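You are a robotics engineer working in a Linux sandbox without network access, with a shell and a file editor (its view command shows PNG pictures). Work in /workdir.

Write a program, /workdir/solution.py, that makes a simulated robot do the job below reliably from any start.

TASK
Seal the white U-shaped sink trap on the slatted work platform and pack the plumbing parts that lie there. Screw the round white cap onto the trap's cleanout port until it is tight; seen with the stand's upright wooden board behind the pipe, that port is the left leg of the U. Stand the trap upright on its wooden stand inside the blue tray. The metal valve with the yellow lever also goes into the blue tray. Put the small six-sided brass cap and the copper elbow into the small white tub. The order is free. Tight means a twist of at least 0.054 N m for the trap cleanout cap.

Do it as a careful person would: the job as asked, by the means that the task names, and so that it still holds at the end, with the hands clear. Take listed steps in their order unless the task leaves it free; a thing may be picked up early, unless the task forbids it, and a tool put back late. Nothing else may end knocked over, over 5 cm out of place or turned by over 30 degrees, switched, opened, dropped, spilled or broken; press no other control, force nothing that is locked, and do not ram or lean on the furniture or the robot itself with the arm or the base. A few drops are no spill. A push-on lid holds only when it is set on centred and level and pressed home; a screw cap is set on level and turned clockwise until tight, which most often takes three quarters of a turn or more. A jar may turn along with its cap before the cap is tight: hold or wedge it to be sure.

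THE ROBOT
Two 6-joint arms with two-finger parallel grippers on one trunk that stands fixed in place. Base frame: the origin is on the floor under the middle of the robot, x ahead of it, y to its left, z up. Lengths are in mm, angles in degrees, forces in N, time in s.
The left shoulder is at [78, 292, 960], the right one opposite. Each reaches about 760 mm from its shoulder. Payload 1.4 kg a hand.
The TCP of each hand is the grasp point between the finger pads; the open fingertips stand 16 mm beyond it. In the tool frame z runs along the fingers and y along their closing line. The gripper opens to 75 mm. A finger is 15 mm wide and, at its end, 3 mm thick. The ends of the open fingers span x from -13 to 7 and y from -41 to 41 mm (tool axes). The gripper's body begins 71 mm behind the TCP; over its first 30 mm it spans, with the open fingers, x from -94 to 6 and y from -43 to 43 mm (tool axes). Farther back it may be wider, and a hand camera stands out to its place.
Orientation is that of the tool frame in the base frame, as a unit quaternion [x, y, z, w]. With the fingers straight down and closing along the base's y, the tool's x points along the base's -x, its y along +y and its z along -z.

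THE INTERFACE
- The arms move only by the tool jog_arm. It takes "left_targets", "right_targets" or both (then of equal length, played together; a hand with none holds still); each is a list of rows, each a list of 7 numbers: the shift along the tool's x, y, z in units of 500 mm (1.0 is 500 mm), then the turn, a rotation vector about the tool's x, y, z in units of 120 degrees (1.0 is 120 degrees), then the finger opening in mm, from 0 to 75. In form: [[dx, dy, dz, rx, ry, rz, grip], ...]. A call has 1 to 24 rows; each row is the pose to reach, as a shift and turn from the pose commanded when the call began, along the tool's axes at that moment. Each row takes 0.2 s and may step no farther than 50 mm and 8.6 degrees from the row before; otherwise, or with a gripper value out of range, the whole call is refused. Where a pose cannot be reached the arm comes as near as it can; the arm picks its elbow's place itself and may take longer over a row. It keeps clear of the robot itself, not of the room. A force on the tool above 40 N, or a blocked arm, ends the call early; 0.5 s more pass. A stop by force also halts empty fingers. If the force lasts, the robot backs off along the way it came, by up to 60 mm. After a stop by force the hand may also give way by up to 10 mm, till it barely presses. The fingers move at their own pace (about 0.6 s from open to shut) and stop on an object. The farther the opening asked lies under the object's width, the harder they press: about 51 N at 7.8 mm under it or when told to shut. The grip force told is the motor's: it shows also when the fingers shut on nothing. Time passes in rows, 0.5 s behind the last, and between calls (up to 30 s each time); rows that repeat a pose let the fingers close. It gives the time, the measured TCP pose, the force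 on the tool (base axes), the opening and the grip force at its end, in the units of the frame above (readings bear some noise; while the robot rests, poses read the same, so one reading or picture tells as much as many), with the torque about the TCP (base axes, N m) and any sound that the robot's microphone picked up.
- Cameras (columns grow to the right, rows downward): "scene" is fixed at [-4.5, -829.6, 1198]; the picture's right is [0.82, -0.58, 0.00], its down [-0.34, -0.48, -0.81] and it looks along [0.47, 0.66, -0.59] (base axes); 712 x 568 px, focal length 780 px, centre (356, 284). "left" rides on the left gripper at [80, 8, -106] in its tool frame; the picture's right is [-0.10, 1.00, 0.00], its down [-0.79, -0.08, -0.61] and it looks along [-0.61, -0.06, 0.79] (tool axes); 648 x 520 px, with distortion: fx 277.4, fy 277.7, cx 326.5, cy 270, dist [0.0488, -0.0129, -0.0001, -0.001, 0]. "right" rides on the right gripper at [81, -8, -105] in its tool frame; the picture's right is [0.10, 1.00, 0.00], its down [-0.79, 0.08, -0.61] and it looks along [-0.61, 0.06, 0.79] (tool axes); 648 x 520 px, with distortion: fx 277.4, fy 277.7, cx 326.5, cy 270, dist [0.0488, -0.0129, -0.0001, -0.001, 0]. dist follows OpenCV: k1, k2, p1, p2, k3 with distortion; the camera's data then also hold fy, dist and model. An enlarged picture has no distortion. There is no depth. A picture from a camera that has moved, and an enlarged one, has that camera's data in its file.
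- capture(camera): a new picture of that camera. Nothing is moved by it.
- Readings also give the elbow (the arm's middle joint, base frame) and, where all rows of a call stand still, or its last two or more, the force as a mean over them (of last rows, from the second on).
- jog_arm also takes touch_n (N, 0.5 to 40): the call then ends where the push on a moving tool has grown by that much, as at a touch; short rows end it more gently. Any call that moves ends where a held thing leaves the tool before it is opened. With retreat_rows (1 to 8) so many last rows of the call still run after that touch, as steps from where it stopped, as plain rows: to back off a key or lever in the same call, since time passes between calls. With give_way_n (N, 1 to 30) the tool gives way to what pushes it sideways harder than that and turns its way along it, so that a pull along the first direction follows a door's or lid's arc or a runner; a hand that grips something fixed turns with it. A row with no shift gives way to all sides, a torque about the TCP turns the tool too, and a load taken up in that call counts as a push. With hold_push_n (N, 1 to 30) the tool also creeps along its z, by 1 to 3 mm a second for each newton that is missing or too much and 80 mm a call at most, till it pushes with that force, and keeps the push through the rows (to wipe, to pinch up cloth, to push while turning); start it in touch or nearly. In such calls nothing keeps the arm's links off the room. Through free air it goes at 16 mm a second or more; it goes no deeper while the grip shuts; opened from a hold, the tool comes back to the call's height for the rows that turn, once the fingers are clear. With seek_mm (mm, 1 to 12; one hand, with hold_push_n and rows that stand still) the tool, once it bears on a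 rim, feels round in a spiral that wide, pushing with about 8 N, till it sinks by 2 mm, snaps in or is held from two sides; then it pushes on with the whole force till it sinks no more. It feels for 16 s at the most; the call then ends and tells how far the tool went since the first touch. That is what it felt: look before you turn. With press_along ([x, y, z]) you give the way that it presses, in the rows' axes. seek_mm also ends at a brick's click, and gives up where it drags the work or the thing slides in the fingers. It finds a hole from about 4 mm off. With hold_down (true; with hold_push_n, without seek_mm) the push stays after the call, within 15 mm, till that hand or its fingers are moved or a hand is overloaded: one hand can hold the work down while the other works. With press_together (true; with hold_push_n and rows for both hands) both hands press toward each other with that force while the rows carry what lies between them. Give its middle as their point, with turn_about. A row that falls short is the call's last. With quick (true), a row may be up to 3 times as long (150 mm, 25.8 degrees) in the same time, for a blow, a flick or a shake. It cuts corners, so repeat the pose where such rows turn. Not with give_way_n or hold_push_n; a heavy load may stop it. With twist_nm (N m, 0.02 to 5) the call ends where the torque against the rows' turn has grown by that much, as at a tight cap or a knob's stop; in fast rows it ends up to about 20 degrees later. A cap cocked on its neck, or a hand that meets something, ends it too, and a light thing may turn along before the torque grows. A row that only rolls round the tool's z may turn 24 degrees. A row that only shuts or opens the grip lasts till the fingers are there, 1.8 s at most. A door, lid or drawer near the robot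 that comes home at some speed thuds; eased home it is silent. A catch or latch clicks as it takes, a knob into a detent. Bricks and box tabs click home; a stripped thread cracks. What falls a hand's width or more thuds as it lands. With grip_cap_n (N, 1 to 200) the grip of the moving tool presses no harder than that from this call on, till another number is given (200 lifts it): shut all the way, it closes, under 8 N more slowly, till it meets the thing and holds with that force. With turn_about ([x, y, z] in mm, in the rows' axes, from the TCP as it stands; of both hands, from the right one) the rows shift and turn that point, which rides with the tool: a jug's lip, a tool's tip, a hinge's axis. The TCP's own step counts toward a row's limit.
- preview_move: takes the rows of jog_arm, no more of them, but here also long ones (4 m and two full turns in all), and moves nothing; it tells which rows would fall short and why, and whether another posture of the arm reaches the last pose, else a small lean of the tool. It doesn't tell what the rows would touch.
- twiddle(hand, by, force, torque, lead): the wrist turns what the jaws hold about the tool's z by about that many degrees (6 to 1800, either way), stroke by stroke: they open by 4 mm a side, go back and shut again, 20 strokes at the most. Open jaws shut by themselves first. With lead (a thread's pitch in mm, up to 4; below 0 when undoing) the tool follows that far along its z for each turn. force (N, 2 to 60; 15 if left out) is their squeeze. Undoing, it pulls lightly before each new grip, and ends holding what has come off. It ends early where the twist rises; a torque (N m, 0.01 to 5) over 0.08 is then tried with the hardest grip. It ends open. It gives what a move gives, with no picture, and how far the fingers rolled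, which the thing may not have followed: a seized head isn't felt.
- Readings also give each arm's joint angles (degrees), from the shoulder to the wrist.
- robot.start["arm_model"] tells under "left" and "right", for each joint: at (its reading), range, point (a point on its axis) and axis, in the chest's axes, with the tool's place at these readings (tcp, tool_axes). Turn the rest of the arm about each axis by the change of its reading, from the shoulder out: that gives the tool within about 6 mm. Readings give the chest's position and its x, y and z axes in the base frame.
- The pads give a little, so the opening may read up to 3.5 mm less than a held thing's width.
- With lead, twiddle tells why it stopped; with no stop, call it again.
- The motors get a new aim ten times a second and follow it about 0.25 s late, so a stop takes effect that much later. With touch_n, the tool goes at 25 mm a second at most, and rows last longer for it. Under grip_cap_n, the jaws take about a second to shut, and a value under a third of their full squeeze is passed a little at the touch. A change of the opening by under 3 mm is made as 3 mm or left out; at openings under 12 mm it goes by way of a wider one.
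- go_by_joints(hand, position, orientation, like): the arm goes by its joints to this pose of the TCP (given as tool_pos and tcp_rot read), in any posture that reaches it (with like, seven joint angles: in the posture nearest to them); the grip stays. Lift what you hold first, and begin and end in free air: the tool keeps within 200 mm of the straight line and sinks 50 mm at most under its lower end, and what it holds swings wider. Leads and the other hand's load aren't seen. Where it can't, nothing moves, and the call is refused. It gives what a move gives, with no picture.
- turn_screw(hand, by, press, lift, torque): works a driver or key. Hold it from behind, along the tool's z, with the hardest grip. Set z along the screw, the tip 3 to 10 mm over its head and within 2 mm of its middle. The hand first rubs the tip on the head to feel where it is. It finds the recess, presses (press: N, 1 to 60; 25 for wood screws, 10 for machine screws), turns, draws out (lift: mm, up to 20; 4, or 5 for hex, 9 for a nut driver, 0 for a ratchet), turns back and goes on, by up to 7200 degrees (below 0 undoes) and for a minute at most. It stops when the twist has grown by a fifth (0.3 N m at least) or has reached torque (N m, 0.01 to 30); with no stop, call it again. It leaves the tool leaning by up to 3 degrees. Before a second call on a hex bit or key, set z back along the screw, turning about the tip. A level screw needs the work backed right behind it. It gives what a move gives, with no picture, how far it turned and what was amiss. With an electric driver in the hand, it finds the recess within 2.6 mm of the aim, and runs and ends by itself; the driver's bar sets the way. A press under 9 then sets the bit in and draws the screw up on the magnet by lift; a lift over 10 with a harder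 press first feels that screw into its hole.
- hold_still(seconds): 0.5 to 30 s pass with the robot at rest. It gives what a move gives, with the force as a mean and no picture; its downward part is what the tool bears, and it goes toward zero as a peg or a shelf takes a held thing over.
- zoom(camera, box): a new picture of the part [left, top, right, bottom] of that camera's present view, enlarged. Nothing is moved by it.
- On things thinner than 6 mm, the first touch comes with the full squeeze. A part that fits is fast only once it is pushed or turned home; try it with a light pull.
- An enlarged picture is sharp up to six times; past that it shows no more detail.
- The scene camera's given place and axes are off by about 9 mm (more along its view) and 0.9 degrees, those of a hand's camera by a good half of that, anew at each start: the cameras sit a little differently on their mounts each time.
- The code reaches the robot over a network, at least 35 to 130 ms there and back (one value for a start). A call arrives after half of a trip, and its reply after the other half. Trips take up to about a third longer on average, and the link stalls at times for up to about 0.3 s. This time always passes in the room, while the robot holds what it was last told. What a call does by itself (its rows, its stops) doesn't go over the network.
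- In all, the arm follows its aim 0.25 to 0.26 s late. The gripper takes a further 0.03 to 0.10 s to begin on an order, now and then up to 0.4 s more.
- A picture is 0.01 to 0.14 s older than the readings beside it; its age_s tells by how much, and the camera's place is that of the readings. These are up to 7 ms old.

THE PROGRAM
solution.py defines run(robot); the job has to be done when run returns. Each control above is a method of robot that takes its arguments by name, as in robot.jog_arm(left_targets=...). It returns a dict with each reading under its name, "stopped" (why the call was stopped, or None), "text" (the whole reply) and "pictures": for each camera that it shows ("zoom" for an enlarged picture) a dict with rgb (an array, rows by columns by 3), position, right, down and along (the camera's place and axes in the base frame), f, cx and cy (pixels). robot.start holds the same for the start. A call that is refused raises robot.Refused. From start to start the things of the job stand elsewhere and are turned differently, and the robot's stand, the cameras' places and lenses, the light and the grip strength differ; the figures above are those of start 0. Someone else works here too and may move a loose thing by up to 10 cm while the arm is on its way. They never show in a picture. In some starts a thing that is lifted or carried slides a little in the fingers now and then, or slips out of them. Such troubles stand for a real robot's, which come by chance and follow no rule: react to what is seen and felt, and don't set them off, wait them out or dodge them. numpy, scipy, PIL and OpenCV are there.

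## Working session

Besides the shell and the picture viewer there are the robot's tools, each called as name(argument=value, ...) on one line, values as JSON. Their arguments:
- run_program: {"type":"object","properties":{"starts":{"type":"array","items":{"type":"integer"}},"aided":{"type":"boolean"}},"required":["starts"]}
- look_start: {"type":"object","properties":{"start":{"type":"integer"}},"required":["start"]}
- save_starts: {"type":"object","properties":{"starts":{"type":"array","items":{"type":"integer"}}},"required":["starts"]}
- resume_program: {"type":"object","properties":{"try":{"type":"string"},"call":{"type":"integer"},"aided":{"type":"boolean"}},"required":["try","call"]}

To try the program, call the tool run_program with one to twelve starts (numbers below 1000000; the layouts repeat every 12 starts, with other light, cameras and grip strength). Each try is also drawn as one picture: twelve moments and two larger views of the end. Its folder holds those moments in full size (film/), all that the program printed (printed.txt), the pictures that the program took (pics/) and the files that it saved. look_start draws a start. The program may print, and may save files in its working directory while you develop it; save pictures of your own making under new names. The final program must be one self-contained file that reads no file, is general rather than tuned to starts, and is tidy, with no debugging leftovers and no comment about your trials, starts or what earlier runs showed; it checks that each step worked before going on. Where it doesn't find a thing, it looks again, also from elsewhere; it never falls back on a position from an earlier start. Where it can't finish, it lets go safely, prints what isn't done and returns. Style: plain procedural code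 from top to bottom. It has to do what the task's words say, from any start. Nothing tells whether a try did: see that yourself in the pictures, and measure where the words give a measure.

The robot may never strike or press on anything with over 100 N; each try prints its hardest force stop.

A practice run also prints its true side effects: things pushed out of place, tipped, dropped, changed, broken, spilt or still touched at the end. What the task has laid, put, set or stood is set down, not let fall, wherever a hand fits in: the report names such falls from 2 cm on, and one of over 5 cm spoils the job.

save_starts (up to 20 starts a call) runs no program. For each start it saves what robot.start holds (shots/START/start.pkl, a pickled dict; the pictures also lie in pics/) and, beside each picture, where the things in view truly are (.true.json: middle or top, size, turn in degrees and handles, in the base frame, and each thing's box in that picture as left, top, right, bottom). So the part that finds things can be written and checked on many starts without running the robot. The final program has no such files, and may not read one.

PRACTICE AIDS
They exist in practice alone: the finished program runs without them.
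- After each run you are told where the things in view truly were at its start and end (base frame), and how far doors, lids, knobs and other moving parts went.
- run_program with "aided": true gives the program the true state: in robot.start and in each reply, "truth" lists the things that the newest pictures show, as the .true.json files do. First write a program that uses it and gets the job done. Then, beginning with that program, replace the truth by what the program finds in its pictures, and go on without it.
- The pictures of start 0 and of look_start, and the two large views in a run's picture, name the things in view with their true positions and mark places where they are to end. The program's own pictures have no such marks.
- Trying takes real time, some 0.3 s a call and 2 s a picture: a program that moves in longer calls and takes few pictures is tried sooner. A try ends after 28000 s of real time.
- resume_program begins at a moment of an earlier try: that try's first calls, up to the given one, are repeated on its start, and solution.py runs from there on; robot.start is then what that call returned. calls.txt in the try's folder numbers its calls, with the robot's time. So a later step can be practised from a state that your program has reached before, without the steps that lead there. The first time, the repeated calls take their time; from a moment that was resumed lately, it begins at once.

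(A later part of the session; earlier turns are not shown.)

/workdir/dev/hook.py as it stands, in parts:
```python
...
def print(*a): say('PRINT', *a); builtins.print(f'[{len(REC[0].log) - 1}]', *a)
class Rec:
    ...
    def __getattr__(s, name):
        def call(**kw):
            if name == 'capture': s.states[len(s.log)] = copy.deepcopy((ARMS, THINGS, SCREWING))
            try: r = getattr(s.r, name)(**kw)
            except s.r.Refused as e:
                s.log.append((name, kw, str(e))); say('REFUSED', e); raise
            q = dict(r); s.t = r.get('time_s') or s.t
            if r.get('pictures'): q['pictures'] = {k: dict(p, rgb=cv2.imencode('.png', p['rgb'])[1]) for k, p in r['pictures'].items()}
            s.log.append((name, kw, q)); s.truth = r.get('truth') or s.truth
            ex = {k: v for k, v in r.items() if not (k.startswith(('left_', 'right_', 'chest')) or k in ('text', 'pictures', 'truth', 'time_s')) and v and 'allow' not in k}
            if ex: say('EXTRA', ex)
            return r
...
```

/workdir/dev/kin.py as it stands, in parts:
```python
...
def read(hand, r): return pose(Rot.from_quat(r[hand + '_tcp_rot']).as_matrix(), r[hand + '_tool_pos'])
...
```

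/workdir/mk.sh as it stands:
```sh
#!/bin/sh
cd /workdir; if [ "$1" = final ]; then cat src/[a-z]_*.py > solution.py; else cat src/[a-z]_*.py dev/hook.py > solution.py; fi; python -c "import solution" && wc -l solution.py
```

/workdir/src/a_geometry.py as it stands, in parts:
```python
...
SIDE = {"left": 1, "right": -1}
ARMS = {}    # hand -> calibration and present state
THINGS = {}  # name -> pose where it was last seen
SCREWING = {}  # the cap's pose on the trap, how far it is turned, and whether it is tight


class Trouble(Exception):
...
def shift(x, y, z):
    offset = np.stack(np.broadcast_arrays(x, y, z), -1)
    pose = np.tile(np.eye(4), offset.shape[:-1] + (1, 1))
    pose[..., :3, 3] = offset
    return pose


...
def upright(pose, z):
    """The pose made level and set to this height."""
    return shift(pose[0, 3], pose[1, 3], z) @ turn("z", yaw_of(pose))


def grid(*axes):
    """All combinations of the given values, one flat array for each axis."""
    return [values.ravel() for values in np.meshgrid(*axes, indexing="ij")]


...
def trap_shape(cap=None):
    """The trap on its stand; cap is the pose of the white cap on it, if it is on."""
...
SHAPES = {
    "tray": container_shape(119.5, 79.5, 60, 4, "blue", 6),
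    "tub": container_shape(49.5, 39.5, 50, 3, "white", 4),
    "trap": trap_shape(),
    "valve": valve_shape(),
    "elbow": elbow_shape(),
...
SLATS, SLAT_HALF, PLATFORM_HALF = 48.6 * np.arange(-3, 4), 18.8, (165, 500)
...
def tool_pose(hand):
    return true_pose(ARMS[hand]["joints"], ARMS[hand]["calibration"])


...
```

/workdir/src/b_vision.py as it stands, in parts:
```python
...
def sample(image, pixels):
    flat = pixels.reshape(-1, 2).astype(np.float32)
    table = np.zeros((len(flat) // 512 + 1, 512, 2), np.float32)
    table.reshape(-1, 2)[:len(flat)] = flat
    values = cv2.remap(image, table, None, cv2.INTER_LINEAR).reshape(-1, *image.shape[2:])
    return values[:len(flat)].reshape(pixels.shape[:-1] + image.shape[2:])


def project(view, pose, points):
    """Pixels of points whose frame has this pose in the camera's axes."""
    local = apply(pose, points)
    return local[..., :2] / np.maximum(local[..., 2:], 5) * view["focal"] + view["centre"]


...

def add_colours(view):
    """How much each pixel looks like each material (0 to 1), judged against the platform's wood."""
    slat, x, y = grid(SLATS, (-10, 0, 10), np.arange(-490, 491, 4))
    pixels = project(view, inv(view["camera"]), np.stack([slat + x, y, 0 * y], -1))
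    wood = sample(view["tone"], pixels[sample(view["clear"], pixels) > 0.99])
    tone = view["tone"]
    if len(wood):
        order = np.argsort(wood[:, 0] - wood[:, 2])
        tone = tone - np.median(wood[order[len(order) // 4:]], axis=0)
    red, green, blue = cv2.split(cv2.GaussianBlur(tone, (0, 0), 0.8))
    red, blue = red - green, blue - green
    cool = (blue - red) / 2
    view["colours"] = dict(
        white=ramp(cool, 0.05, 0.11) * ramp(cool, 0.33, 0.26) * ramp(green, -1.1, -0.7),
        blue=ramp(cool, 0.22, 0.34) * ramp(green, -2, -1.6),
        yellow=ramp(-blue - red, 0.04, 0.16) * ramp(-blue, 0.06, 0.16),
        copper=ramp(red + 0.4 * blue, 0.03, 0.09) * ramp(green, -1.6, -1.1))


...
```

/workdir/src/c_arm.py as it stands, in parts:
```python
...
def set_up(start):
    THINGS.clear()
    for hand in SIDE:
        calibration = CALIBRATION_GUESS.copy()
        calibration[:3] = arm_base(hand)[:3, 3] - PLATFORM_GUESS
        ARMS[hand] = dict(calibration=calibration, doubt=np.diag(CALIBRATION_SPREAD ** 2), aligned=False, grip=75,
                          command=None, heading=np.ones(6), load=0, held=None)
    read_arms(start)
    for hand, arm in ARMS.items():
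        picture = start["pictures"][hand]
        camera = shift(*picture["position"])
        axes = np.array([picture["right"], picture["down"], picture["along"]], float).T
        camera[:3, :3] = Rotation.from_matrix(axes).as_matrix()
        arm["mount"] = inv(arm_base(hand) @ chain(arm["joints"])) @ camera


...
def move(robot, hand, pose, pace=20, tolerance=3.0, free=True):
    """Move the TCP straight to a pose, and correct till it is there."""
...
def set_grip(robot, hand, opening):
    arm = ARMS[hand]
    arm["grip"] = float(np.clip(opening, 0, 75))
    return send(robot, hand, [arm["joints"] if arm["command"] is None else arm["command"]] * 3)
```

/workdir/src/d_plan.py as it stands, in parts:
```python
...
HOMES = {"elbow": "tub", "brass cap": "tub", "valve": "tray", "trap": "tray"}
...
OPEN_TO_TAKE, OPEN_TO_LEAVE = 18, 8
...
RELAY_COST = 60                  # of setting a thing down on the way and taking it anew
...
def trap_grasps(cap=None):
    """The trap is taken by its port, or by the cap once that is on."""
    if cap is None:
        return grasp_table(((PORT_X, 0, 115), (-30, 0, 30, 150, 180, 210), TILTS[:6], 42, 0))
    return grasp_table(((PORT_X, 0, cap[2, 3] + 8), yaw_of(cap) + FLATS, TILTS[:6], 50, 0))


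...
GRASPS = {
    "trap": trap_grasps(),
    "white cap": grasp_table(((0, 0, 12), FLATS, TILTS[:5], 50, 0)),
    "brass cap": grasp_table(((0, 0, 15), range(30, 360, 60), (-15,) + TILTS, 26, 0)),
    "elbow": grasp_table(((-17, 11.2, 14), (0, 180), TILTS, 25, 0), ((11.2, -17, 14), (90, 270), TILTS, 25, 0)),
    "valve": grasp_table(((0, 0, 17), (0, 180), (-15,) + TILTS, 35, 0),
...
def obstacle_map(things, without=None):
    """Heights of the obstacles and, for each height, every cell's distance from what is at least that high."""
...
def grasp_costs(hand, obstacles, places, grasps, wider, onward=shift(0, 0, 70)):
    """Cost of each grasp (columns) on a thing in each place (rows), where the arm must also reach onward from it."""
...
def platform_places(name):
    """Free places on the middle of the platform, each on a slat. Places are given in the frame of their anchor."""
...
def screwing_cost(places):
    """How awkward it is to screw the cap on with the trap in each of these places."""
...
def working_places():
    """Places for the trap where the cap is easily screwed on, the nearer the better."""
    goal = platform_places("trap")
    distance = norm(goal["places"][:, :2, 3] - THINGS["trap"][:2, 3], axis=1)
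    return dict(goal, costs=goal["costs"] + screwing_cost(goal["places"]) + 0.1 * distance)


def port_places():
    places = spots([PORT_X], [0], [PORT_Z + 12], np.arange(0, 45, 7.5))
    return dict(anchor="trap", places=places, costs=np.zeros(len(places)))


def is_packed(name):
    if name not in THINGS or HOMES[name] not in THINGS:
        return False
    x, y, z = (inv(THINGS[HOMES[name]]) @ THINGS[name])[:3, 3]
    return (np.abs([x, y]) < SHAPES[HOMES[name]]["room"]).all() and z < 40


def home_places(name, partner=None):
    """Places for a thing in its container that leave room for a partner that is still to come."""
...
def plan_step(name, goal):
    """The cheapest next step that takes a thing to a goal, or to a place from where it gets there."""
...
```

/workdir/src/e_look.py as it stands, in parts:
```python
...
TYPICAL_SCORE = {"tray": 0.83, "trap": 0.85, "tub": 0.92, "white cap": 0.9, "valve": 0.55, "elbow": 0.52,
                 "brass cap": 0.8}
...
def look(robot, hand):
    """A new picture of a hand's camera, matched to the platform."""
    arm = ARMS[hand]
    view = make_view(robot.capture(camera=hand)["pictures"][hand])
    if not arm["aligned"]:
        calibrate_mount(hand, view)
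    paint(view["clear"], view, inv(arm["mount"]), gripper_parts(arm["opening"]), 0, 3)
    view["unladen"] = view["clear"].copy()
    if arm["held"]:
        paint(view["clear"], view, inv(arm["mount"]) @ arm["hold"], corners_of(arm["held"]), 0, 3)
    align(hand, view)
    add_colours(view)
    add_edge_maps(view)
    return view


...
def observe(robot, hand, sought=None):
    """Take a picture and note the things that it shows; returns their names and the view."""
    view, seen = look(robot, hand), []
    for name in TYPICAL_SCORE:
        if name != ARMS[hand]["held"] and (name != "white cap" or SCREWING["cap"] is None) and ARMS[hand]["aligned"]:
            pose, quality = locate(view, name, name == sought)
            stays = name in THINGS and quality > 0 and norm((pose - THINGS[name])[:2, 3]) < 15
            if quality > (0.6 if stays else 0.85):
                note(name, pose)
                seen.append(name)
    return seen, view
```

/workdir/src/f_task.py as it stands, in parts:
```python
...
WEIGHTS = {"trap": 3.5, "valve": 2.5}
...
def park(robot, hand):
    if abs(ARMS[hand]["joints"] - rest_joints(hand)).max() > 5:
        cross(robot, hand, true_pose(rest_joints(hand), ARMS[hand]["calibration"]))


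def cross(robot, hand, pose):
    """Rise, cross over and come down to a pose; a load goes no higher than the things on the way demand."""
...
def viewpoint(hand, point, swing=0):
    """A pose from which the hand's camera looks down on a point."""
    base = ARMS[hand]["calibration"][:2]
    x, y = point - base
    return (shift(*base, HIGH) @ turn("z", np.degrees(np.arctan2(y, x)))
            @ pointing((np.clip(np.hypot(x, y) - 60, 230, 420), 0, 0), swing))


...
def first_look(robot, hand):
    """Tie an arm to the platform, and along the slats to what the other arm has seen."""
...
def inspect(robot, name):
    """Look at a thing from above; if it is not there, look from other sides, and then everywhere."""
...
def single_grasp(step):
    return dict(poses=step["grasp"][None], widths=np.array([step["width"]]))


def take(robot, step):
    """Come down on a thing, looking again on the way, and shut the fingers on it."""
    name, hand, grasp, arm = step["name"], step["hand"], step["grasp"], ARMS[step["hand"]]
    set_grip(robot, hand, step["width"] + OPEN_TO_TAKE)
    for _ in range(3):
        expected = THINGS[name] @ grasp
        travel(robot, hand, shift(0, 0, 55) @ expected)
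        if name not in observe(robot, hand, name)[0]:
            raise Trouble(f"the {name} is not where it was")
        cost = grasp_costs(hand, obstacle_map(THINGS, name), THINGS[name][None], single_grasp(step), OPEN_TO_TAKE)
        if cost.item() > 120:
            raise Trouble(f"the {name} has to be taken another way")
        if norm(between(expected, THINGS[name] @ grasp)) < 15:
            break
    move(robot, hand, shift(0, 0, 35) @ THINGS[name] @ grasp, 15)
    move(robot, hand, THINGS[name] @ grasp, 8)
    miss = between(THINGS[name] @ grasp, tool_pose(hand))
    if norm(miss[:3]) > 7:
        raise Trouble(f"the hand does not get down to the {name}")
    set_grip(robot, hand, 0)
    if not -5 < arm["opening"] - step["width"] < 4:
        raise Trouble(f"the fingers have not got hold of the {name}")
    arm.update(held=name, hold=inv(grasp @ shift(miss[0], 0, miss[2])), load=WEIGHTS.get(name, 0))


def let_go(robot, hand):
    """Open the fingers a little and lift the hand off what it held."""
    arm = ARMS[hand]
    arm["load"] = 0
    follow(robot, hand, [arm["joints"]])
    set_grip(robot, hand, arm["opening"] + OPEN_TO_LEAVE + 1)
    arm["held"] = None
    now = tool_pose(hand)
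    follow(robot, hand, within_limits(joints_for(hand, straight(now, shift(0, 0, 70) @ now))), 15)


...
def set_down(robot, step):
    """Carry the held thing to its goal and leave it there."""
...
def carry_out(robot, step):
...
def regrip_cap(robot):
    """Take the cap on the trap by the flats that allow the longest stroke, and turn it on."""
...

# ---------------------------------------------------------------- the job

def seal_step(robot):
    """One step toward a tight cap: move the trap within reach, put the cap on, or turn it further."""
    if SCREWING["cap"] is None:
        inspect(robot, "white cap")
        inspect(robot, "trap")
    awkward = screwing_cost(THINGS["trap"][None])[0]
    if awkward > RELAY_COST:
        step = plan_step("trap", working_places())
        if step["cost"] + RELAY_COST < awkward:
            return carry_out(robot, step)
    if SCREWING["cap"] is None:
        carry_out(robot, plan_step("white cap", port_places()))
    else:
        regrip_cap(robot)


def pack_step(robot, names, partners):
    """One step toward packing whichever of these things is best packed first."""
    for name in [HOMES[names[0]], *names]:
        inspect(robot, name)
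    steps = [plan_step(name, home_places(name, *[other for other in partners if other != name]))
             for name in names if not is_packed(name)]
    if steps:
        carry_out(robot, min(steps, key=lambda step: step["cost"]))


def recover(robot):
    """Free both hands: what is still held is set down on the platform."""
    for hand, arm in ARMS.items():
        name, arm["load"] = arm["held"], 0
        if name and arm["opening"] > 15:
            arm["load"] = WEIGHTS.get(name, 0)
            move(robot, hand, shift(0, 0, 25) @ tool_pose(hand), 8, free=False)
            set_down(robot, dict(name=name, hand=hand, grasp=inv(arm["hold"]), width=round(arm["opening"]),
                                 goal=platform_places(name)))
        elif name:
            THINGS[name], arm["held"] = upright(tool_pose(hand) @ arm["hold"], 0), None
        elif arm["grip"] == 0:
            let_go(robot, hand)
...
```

```bash
cd /workdir; df -h . | tail -1; du -sh runs; cp -r src dev/src_v1; python - <<'E'
import re
def sub(f,a,b):
    s=open(f).read(); assert s.count(a)==1,(f,a,s.count(a)); open(f,'w').write(s.replace(a,b))
s=open('src/b_vision.py').read()
i=s.index('def add_colours'); j=s.index('    cool = (blue - red) / 2')
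s=s[:i]+'''def add_colours(hand, view):
    """How much each pixel looks like each material (0 to 1), judged against the platform's wood."""
    tint = view["tone"] - view["tone"][..., 1:2] * np.float32([1, 0, 1])
    slat, x, y = grid(SLATS, (-10, 0, 10), np.arange(-490, 491, 4))
    pixels = project(view, inv(view["camera"]), np.stack([slat + x, y, 0 * y], -1))
    wood, woods = sample(tint, pixels[sample(view["clear"], pixels) > 0.99]), ARMS[hand]["woods"]
    if len(wood) and view["aligned"]:
        woods.append(np.median(wood[np.argsort(wood[:, 0] - wood[:, 2])[len(wood) // 4:]], axis=0))
    if woods:
        usual, leeway = np.median(woods, axis=0), np.float32([0.03, 0.3, 0.03])
        tint -= np.clip(woods[-1], usual - leeway, usual + leeway)
    red, green, blue = cv2.split(cv2.GaussianBlur(tint, (0, 0), 0.8))
'''+s[j:]
open('src/b_vision.py','w').write(s)
sub('src/e_look.py','add_colours(view)','add_colours(hand, view)')
sub('src/c_arm.py','load=0, held=None)','load=0, held=None, woods=[])')
sub('src/a_geometry.py','''ARMS = {}    # hand -> calibration and present state
THINGS = {}  # name -> pose where it was last seen
SCREWING = {}  # the cap's pose on the trap, how far it is turned, and whether it is tight
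''','''ARMS = {}        # hand -> calibration and present state
THINGS = {}      # name -> pose where it was last seen
CHECKED = set()  # things that have been seen since they were last handled
SCREWING = {}    # the cap's pose on the trap, how far it is turned, and whether it is tight
''')
sub('src/e_look.py','''                seen.append(name)
''','''                seen.append(name)
    CHECKED.update(seen)
''')
sub('src/c_arm.py','''    THINGS.clear()
''','''    THINGS.clear()
    CHECKED.clear()
''')
s=open('src/f_task.py').read()
i=s.index('# ---------------------------------------------------------------- the job')
s=s[:i]+'''# ---------------------------------------------------------------- the job

def check(robot, *names):
    for name in names:
        if name not in CHECKED:
            inspect(robot, name)


def seal_step(robot):
    """One step toward a tight cap: move the trap within reach, put the cap on, or turn it further."""
    check(robot, "trap")
    if SCREWING["tight"]:
        return True
    awkward = screwing_cost(THINGS["trap"][None])[0]
    if awkward > RELAY_COST:
        step = plan_step("trap", working_places())
        if step["cost"] + RELAY_COST < awkward:
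            return carry_out(robot, step)
    if SCREWING["cap"] is None:
        check(robot, "white cap")
        carry_out(robot, plan_step("white cap", port_places()))
    else:
        regrip_cap(robot)


def pack_step(robot, names, partners):
    """One step toward packing whichever of these things is best packed first."""
    check(robot, *names, HOMES[names[0]])
    partners = [name for name in partners if name in THINGS and not is_packed(name)]
    steps = [plan_step(name, home_places(name, *[other for other in partners if other != name]))
             for name in names if not is_packed(name)]
    if not steps:
        return True
    carry_out(robot, min(steps, key=lambda step: step["cost"]))


def recover(robot):
    """Free both hands: what is still held is set down on the platform."""
    for hand, arm in ARMS.items():
        name, arm["load"] = arm["held"], 0
        if name and arm["opening"] > 15:
            arm["load"] = WEIGHTS.get(name, 0)
            move(robot, hand, shift(0, 0, 25) @ tool_pose(hand), 8, free=False)
            set_down(robot, dict(name=name, hand=hand, grasp=inv(arm["hold"]), width=round(arm["opening"]),
                                 goal=platform_places(name)))
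        elif name:
            THINGS[name], arm["held"] = upright(tool_pose(hand) @ arm["hold"], 0), None
        elif arm["grip"] == 0:
            let_go(robot, hand)


def work(robot, tries, step, *arguments):
    """Repeat a step till it finds its job done; returns whether it did."""
    for _ in range(tries):
        try:
            recover(robot)
            if step(robot, *arguments):
                return True
        except (Trouble, robot.Refused) as trouble:
            print("Trouble:", trouble)
            CHECKED.clear()
    return False


def survey(robot):
    """Calibrate both arms and find all things."""
    for hand in ("right", "left"):
        if not ARMS[hand]["aligned"]:
            first_look(robot, hand)
            for y in (330, 80):
                cross(robot, hand, viewpoint(hand, np.array([0, y * SIDE[hand]])) @ shift(0, 0, -50))
                observe(robot, hand)
            park(robot, hand)
    check(robot, *TYPICAL_SCORE)
    return True


def withdraw(robot):
    for hand in SIDE:
        park(robot, hand)
    return True


def run(robot):
    set_up(robot.start)
    SCREWING.update(cap=None, turned=0, tight=False)
    SHAPES["trap"], GRASPS["trap"] = trap_shape(), trap_grasps()
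    work(robot, 2, survey)
    small = "elbow", "brass cap"
    jobs = {"small parts into the tub": (10, pack_step, small, small),
            "valve into the tray": (7, pack_step, ["valve"], ["trap"]),
            "cap tight on the trap": (16, seal_step),
            "trap into the tray": (7, pack_step, ["trap"], ["valve"])}
    undone = list(jobs)
    for _ in range(2):
        if all(arm["aligned"] for arm in ARMS.values()):
            undone = [job for job, steps in jobs.items() if not work(robot, *steps)]
            CHECKED.clear()
    work(robot, 3, withdraw)
    print("Not done: " + "; ".join(undone) if undone else "All done.")
'''
open('src/f_task.py','w').write(s)
sub('src/f_task.py','''    arm["held"] = None
    now = tool_pose(hand)
    follow''','''    CHECKED.discard(arm["held"])
    arm["held"] = None
    now = tool_pose(hand)
    follow''')
sub('src/f_task.py','''    set_grip(robot, hand, step["width"] + OPEN_TO_TAKE)
    for _ in range(3):
        expected = THINGS[name] @ grasp
''','''
    def cost():
        return grasp_costs(hand, obstacle_map(THINGS, name), THINGS[name][None], single_grasp(step), OPEN_TO_TAKE).item()

    set_grip(robot, hand, step["width"] + OPEN_TO_TAKE)
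    bearable = max(cost() + 60, 120)
    for _ in range(3):
        expected = THINGS[name] @ grasp
''')
sub('src/f_task.py','''        cost = grasp_costs(hand, obstacle_map(THINGS, name), THINGS[name][None], single_grasp(step), OPEN_TO_TAKE)
        if cost.item() > 120:
''','''        if cost() >= bearable:
''')
E
sed -i 's/copy.deepcopy((ARMS, THINGS, SCREWING))/copy.deepcopy((ARMS, THINGS, SCREWING))/' dev/hook.py; ./mk.sh
```

```text
/dev/vda        252G  3.4G   78G   5% /
633M	runs
1492 solution.py
```

run_program(starts=[13,14,19], aided=true)

```text
start 13: the program ran to its end; ended at 511 s after 209 calls; force stops 0; side effects: slip nut is still touched; picture: runs/016_start13/film.png
truly, at the start (base frame, mm): sink trap middle [541.0, -108.0, 565.0], turned -69.0 degrees; parts tray top [583.0, -265.0, 503.0], turned -178.0 degrees; brass test cap middle [452.0, 134.0, 510.0], turned -178.0 degrees; small white tub middle [594.0, 250.0, 525.0], turned 141.0 degrees; copper elbow middle [469.0, 357.0, 513.0], turned -169.0 degrees; ball valve middle [565.0, 50.0, 522.0], turned 56.0 degrees; parts tray middle [583.0, -265.0, 530.0], turned -178.0 degrees; trap cleanout cap middle [420.0, 30.0, 509.0], turned 0.0 degrees; ball valve lever middle [573.0, 62.0, 548.0], turned to 0.0 degrees (shut 90.0, open 0.0); work platform middle [503.0, -51.0, 460.0], turned 90.0 degrees
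truly, at the end (base frame, mm): sink trap middle [457.0, -86.0, 565.0], turned 24.0 degrees; parts tray top [583.0, -265.0, 503.0], turned -178.0 degrees; brass test cap middle [569.0, 250.0, 514.0], turned -44.0 degrees; small white tub middle [591.0, 251.0, 525.0], turned 140.0 degrees; copper elbow middle [606.0, 242.0, 517.0], turned -124.0 degrees; ball valve middle [518.0, -253.0, 526.0], turned 90.0 degrees; parts tray middle [583.0, -265.0, 530.0], turned -178.0 degrees; trap cleanout cap middle [450.0, -89.0, 644.0], turned -98.0 degrees; work platform middle [503.0, -51.0, 460.0], turned 90.0 degrees; ball valve lever middle [518.0, -238.0, 552.0], turned to 0.0 degrees (shut 90.0, open 0.0)
truly, parts that move: ball valve lever turns from 90 (shut) to 0 (open) degrees: 0 at the start, 0 to 0 on the way, 0 at the end; work platform far legs turns from 0 (shut) to 104 (open) degrees: -0 at the start, -0 to -0 on the way, -0 at the end; inner pantry tall left door turns from 0 (shut) to 95 (open) degrees: 0 at the start, 0 to 0 on the way, 0 at the end
[71] Trouble: the valve has to be taken another way
[84] Trouble: the valve has to be taken another way
[95] Trouble: the valve has to be taken another way
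[106] Trouble: the valve has to be taken another way
[209] Traceback (most recent call last):
  File "solution.py", line 1489, in run
    try: _run(rec)
         ~~~~^^^^^
  File "solution.py", line 1438, in run
    undone = [job for job, steps in jobs.items() if not work(robot, *steps)]
                                                        ~~~~^^^^^^^^^^^^^^^
  File "solution.py", line 1398, in work
    if step(robot, *arguments):
       ~~~~^^^^^^^^^^^^^^^^^^^
  File "solution.py", line 1364, in seal_step
    regrip_cap(robot)
    ~~~~~~~~~~^^^^^^^
  File "solution.py", line 1339, in regrip_cap
    turn_cap(robot, hand)
    ~~~~~~~~^^^^^^^^^^^^^
  File "solution.py", line 1326, in turn_cap
    cap = shift(PORT_X, 0, height) @ turn("z", yaw_of(cap_on_trap(hand)))
                           ^^^^^^
UnboundLocalError: cannot access local variable 'height' where it is not associated with a value

turned 117 tight False real 829 cpu 105

start 14: the program ran to its end; ended at 581 s after 267 calls; force stops 0; side effects: none; picture: runs/016_start14/film.png
truly, at the start (base frame, mm): sink trap middle [568.0, -11.0, 565.0], turned 150.0 degrees; parts tray top [472.0, -216.0, 503.0], turned -170.0 degrees; brass test cap middle [544.0, 198.0, 510.0], turned 82.0 degrees; small white tub middle [583.0, 405.0, 525.0], turned 108.0 degrees; copper elbow middle [444.0, 351.0, 512.0], turned -161.0 degrees; ball valve middle [526.0, 130.0, 522.0], turned -18.0 degrees; parts tray middle [472.0, -216.0, 530.0], turned -170.0 degrees; ball valve lever middle [540.0, 125.0, 548.0], turned to 0.0 degrees (shut 90.0, open 0.0); trap cleanout cap middle [420.0, 80.0, 509.0], turned 0.0 degrees; work platform middle [503.0, -1.0, 460.0], turned 90.0 degrees
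truly, at the end (base frame, mm): sink trap middle [503.0, -226.0, 569.0], turned -171.0 degrees; parts tray top [472.0, -216.0, 503.0], turned -170.0 degrees; brass test cap middle [572.0, 429.0, 514.0], turned 169.0 degrees; small white tub middle [575.0, 405.0, 525.0], turned 109.0 degrees; copper elbow middle [580.0, 389.0, 517.0], turned -180.0 degrees; ball valve middle [405.0, -210.0, 526.0], turned -80.0 degrees; parts tray middle [472.0, -216.0, 530.0], turned -170.0 degrees; trap cleanout cap middle [511.0, -224.0, 643.0], turned 10.0 degrees; ball valve lever middle [408.0, -225.0, 552.0], turned to 0.0 degrees (shut 90.0, open 0.0)
truly, parts that move: ball valve lever turns from 90 (shut) to 0 (open) degrees: 0 at the start, 0 to 0 on the way, 0 at the end; work platform far legs turns from 0 (shut) to 104 (open) degrees: -0 at the start, -0 to -0 on the way, -0 at the end; slim return base door turns from 0 (shut) to 105 (open) degrees: 0 at the start, 0 to 0 on the way, 0 at the end; inner pantry tall left door turns from 0 (shut) to 95 (open) degrees: 0 at the start, 0 to 0 on the way, 0 at the end; inner pantry tall right door turns from 0 (shut) to 95 (open) degrees: 0 at the start, 0 to 0 on the way, 0 at the end
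[68] Trouble: the valve is not where it was
[267] All done.
turned 541 tight True real 1133 cpu 97

start 19: the program ran to its end; ended at 2080 s after 1082 calls; force stops 0; side effects: none; picture: runs/016_start19/film.png
truly, at the start (base frame, mm): sink trap middle [463.0, -151.0, 565.0], turned -106.0 degrees; parts tray top [644.0, -340.0, 503.0], turned 179.0 degrees; brass test cap middle [511.0, 80.0, 510.0], turned 71.0 degrees; small white tub middle [631.0, 307.0, 525.0], turned 31.0 degrees; copper elbow middle [485.0, 183.0, 512.0], turned 54.0 degrees; ball valve middle [663.0, 61.0, 522.0], turned -121.0 degrees; parts tray middle [644.0, -340.0, 530.0], turned 179.0 degrees; trap cleanout cap middle [470.0, -20.0, 509.0], turned 0.0 degrees; ball valve lever middle [655.0, 48.0, 548.0], turned to 0.0 degrees (shut 90.0, open 0.0); work platform middle [553.0, -101.0, 460.0], turned 90.0 degrees
truly, at the end (base frame, mm): sink trap middle [558.0, -118.0, 565.0], turned -179.0 degrees; parts tray top [644.0, -340.0, 503.0], turned 179.0 degrees; brass test cap middle [637.0, 315.0, 514.0], turned 114.0 degrees; small white tub middle [622.0, 308.0, 525.0], turned 25.0 degrees; copper elbow middle [603.0, 295.0, 516.0], turned -152.0 degrees; ball valve middle [585.0, -366.0, 526.0], turned 135.0 degrees; parts tray middle [644.0, -340.0, 530.0], turned 179.0 degrees; ball valve lever middle [575.0, -356.0, 552.0], turned to 0.0 degrees (shut 90.0, open 0.0)
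truly, parts that move: ball valve lever turns from 90 (shut) to 0 (open) degrees: 0 at the start, 0 to 0 on the way, 0 at the end; work platform far legs turns from 0 (shut) to 104 (open) degrees: -0 at the start, -0 to -0 on the way, -0 at the end; slim return base door turns from 0 (shut) to 105 (open) degrees: 0 at the start, 0 to 0 on the way, 0 at the end; inner pantry tall left door turns from 0 (shut) to 95 (open) degrees: 0 at the start, 0 to 0 on the way, 0 at the end; inner pantry tall right door turns from 0 (shut) to 95 (open) degrees: 0 at the start, 0 to 0 on the way, 0 at the end; work platform near legs turns from 0 (shut) to 104 (open) degrees: -0 at the start, -0 to -0 on the way, -0 at the end; outer pantry tall left door turns from 0 (shut) to 95 (open) degrees: 0 at the start, 0 to 0 on the way, 0 at the end; outer pantry tall right door turns from 0 (shut) to 95 (open) degrees: 0 at the start, 0 to 0 on the way, 0 at the end
[100] Trouble: the valve is not where it was
[116] Trouble: the right arm was held up (stopped in row 6 (right hand): the held thing left the tool; the commanded pose is now the measured one)
[283] Trouble: there is no way to put the trap down as planned
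[342] Trouble: there is no way to put the trap down as planned
[401] Trouble: there is no way to put the trap down as planned
[460] Trouble: there is no way to put the trap down as planned
[519] Trouble: there is no way to put the trap down as planned
[578] Trouble: there is no way to put the trap down as planned
[639] Trouble: there is no way to put the trap down as planned
[708] Trouble: there is no way to put the trap down as planned
[768] Trouble: there is no way to put the trap down as planned
[828] Trouble: there is no way to put the trap down as planned
[888] Trouble: there is no way to put the trap down as planned
[949] Trouble: there is no way to put the trap down as planned
[1011] Trouble: there is no way to put the trap down as planned
[1070] Trouble: there is no way to put the trap down as planned
[1082] Not done: trap into the tray
turned 555 tight True real 4432 cpu 250
```

```bash
cd /workdir; ls -la --time-style=full-iso runs/016_start*/notes.txt; cat runs/016_start13/notes.txt | cut -c1-190
```

```text
-rw-r--r-- 1 agent agent  7043 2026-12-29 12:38:20.056091655 +0000 runs/016_start13/notes.txt
-rw-r--r-- 1 agent agent  9493 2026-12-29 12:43:25.752036036 +0000 runs/016_start14/notes.txt
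-rw-r--r-- 1 agent agent 24286 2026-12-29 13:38:24.074932018 +0000 runs/016_start19/notes.txt
[6 6s] look r (-58,-321,252;169)   | tray=0.99(83,-208,0;3) trap?=0.82(38,-50,0;-70) tub?=0.63(127,-12,-0;44) white?=0.73(136,1,0;-1)
[8 12s] look r (-56,-104,249;-161)   | tray=0.88 trap=1.04(40,-50,0;-70) tub=0.86(88,311,-0;141) white=1.03(-83,86,-0;1) valve?=0.35(-48,212,0;-96) elbow=0.86(-35,417,-0;92) brass=1.09(-51,1
[15 25s] look l (-60,329,252;178)   | tray?=0.44 trap=0.99 tub=1.05 white=0.98 valve=1.02(62,108,-0;57) elbow=0.97 brass=1.13
[17 29s] look l (-87,125,248;149)   | trap=1.03 tub=1.02 white=1.03 valve=1.01 brass=1.04
[18 35s] TAKE brass cap left w 26 tilt 27 cost 311 -> tub
[23 52s] look l (-51,187,78;102)  brass cap | tray=1.07 trap?=0.48 white=0.89 valve=1.14 brass=1.16(-51,184,0;6)
[26 58s] held 28.4 54.2 [-0.8  0.  -0.6]
[31 69s] look l (61,292,106;-129)  tub | tub=0.90(90,303,0;141) elbow=0.88
[31 69s] place (67,302,17;141) (18,15,17;0)
[35 77s] LET GO brass cap (68,300,14;141) 28.4
[41 88s] look l (-28,309,198;175)  brass cap | trap=1.03 tub=1.04 white=0.96 valve=1.13 elbow=0.81 brass=1.07(69,300,0;13)
[41 88s] TAKE elbow left w 25 tilt 40 cost 169 -> tub
[45 96s] look l (-23,421,74;-176)  elbow | tub=0.91 elbow=1.22(-35,405,-0;100)
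[48 101s] held 23.2 54.2 [-0.2  0.   0.3]
[53 109s] look l (103,311,99;-127)  tub | tub=0.81(88,297,0;140) brass=0.81
[53 109s] place (105,290,3;140) (-18,-6,3;0)
[59 120s] LET GO elbow (106,291,5;140) 23.2
[65 131s] look l (-27,304,197;174)  elbow | tray?=0.33 trap=0.97 tub=1.04 white=0.98 valve=1.10 elbow=1.29(103,290,3;145) brass=0.90
[65 131s] TAKE valve right w 27 tilt 34 cost 134 -> tray
[71 159s] look r (40,66,78;-124)  valve | tub=0.85 white?=0.35 valve=0.99(62,107,-0;57)
[71 159s] PRINT Trouble: the valve has to be taken another way
[76 174s] look l (-65,166,199;155)  valve | tray=1.09 trap=0.87 tub=1.03 white=1.05 valve?=0.57(65,91,0;37) elbow=1.45 brass=0.90
[78 179s] look l (-65,167,198;-156)  valve | trap=0.90 tub=0.92 white=1.06 valve=1.12(60,99,-0;54)
[78 179s] TAKE valve right w 27 tilt 34 cost 131 -> tray
[84 206s] look r (36,69,79;-126)  valve | tub=0.81 white=1.06 valve=0.98(61,107,-0;57)
[84 206s] PRINT Trouble: the valve has to be taken another way
[89 222s] look l (-64,166,200;155)  valve | tray=1.07 trap=0.94 tub=1.01 white=1.01 valve=1.04(61,97,-0;54) elbow=1.47 brass=0.87
[89 222s] TAKE valve right w 27 tilt 34 cost 125 -> tray
[95 249s] look r (39,66,81;-127)  valve | tub=0.80 valve=0.99(61,107,-0;57)
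[95 249s] PRINT Trouble: the valve has to be taken another way
[100 265s] look l (-63,166,199;155)  valve | tray=1.05 trap=0.95 tub=1.02 white=1.02 valve=0.66(59,95,0;59) elbow=1.39 brass=0.86
[100 265s] TAKE valve right w 27 tilt 34 cost 155 -> tray
[106 292s] look r (39,61,76;-121)  valve | tub=0.85 white=0.93 valve=1.03(61,106,-0;57)
[106 292s] PRINT Trouble: the valve has to be taken another way
[111 308s] look l (-64,165,200;154)  valve | tray=1.06 trap=0.80 tub=1.04 white=1.01 valve?=0.63(67,90,0;39) elbow=1.45 brass=0.89
[113 312s] look l (-65,165,198;-156)  valve | trap=0.85 tub=0.90 white=1.06 valve=1.09(61,99,-0;54)
[113 312s] TAKE valve right w 27 tilt 40 cost 128 -> tray
[119 339s] look r (38,66,79;-126)  valve | tub=0.80 white=0.81 valve=0.89(62,106,-0;57)
[122 345s] held 25.6 53.5 [-0.7  0.  -0.9]
[127 356s] look r (18,-239,97;-85)  tray | tray=0.93(83,-210,0;2)
[127 356s] place (17,-195,3;92) (-66,18,3;90)
[129 362s] LET GO valve (18,-198,4;92) 25.6
[136 375s] look r (-45,-205,200;-174)  valve | tray=0.87 trap?=0.82(38,-48,-0;-69) tub?=0.60 white=0.98 valve=0.85(16,-196,3;90)
[136 375s] TAKE trap right w 42 tilt 20 cost 29 -> None
[140 383s] look r (35,-56,178;140)  trap | tray=1.05 trap=1.03(38,-52,0;-69) valve?=0.52
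[143 390s] held 40.2 54.0 [-0.5 -0.  -0.9]
[148 400s] look r (-60,-36,148;-128)   | tray?=0.44 tub=0.90 white=1.07
[148 400s] place (-49,-28,0;23) (-49,-28,0;23)
[151 405s] LET GO trap (-51,-30,0;22) 40.2
[156 414s] look r (-104,-58,199;-152)  trap | tray=1.06 trap=1.05(3,-35,0;21) white=1.01 valve=0.69
[156 414s] TAKE trap right w 42 tilt 10 cost 21 -> None
[160 421s] look r (-8,-37,179;171)  trap | tray=0.99 trap=1.05(3,-36,0;21) tub?=0.41 white=0.81 valve?=0.51
[163 427s] held 39.8 54.2 [-1.3  0.  -1.8]
[166 430s] look r (-61,-34,146;172)   | tray=0.95 tub?=0.59 white=1.06 valve?=0.57
[166 430s] place (-49,-28,0;23) (-49,-28,0;23)
[168 434s] LET GO trap (-51,-29,-0;23) 39.8
[173 443s] look r (-103,-59,199;-152)  trap | tray=1.03 trap=1.09(-51,-29,0;21) white=1.00 valve=0.71
[173 443s] TAKE white cap right w 50 tilt 20 cost 8 -> trap
[177 450s] look r (-87,85,74;-157)  white cap | trap=1.00 tub?=0.54 white=1.07(-84,87,-0;0)
[180 456s] held 49.0 54.8 [ 0.7 -0.   0.8]
[184 462s] look r (-61,-34,186;-136)  trap | tray=0.95 trap=1.05(-51,-31,0;21) tub?=0.42
[184 462s] place (-58,-33,142;21) (-8,-0,142;0)
[186 465s] look r (-63,-38,174;-136)   | tray=1.01 trap=1.05 tub=0.63 valve=0.73
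[186 465s]    offset [-3.9 -0.7 25.8] turned 0 trap (-51,-30,0;21) hold [ 2.9  0.3 18.4]
[188 468s] look r (-59,-35,169;-136)   | tray=0.96 trap=1.03 tub?=0.55 valve?=0.38
[188 468s]    offset [ 1.6 -0.3 20.5] turned 0 trap (-51,-30,0;21) hold [ 2.9  0.4 18.4]
[190 470s] look r (-63,-38,161;-136)   | tray=1.04 trap=1.02 tub?=0.54 valve=0.72
[190 470s]    offset [-3.6 -0.7 13.3] turned 0 trap (-51,-31,0;21) hold [ 2.9  0.4 18.3]
[192 472s] look r (-61,-36,157;-136)   | tray=0.98 trap=1.02 tub?=0.55 valve=0.61
[192 472s]    offset [0.6 1.  8.8] turned 0 trap (-51,-32,0;21) hold [ 2.4  0.5 18.3]
[194 476s] look r (-55,-35,156;-137)   | tray=0.92 trap=0.90 tub?=0.45 valve?=0.45
[194 476s]    offset [1.4 0.1 7.9] turned 0 trap (-47,-29,0;26) hold [ 2.4  0.6 18.2]
[196 480s] look r (-56,-31,155;163)   | tray=0.92 trap=0.97 valve?=0.52
[196 480s]    offset [1.  0.1 7.3] turned 0 trap (-46,-29,0;24) hold [ 2.4  0.6 18.2]
[198 485s] look r (-53,-30,154;104)   | tray=0.87 trap=0.96
[198 485s]    offset [ 1.2 -0.6  6.6] turned 58 trap (-46,-30,0;23) hold [ 2.5  0.5 18.2]
[198 485s] LET GO white cap (-51,-33,137;-99) 48.8
[201 491s] TAKE trap right w 50 tilt 0 cost 0 -> None
[206 505s] look r (-54,-35,206;-31)  trap | trap=1.02(-46,-29,0;24)
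[209 511s] held 49.0 53.9 [-1.   0.   0.9]
[209 511s] PRINT Traceback (most recent call last):
  File "solution.py", line 1489, in run
    try: _run(rec)
         ~~~~^^^^^
  File "solution.py", line 1438, in run
    undone = [job for job, steps in jobs.items() if not work(robot, *steps)]
                                                        ~~~~^^^^^^^^^^^^^^^
  File "solution.py", line 1398, in work
    if step(robot, *arguments):
       ~~~~^^^^^^^^^^^^^^^^^^^
  File "solution.py", line 1364, in seal_step
    regrip_cap(robot)
    ~~~~~~~~~~^^^^^^^
  File "solution.py", line 1339, in regrip_cap
    turn_cap(robot, hand)
    ~~~~~~~~^^^^^^^^^^^^^
  File "solution.py", line 1326, in turn_cap
    cap = shift(PORT_X, 0, height) @ turn("z", yaw_of(cap_on_trap(hand)))
                           ^^^^^^
UnboundLocalError: cannot access local variable 'height' where it is not associated with a value
```

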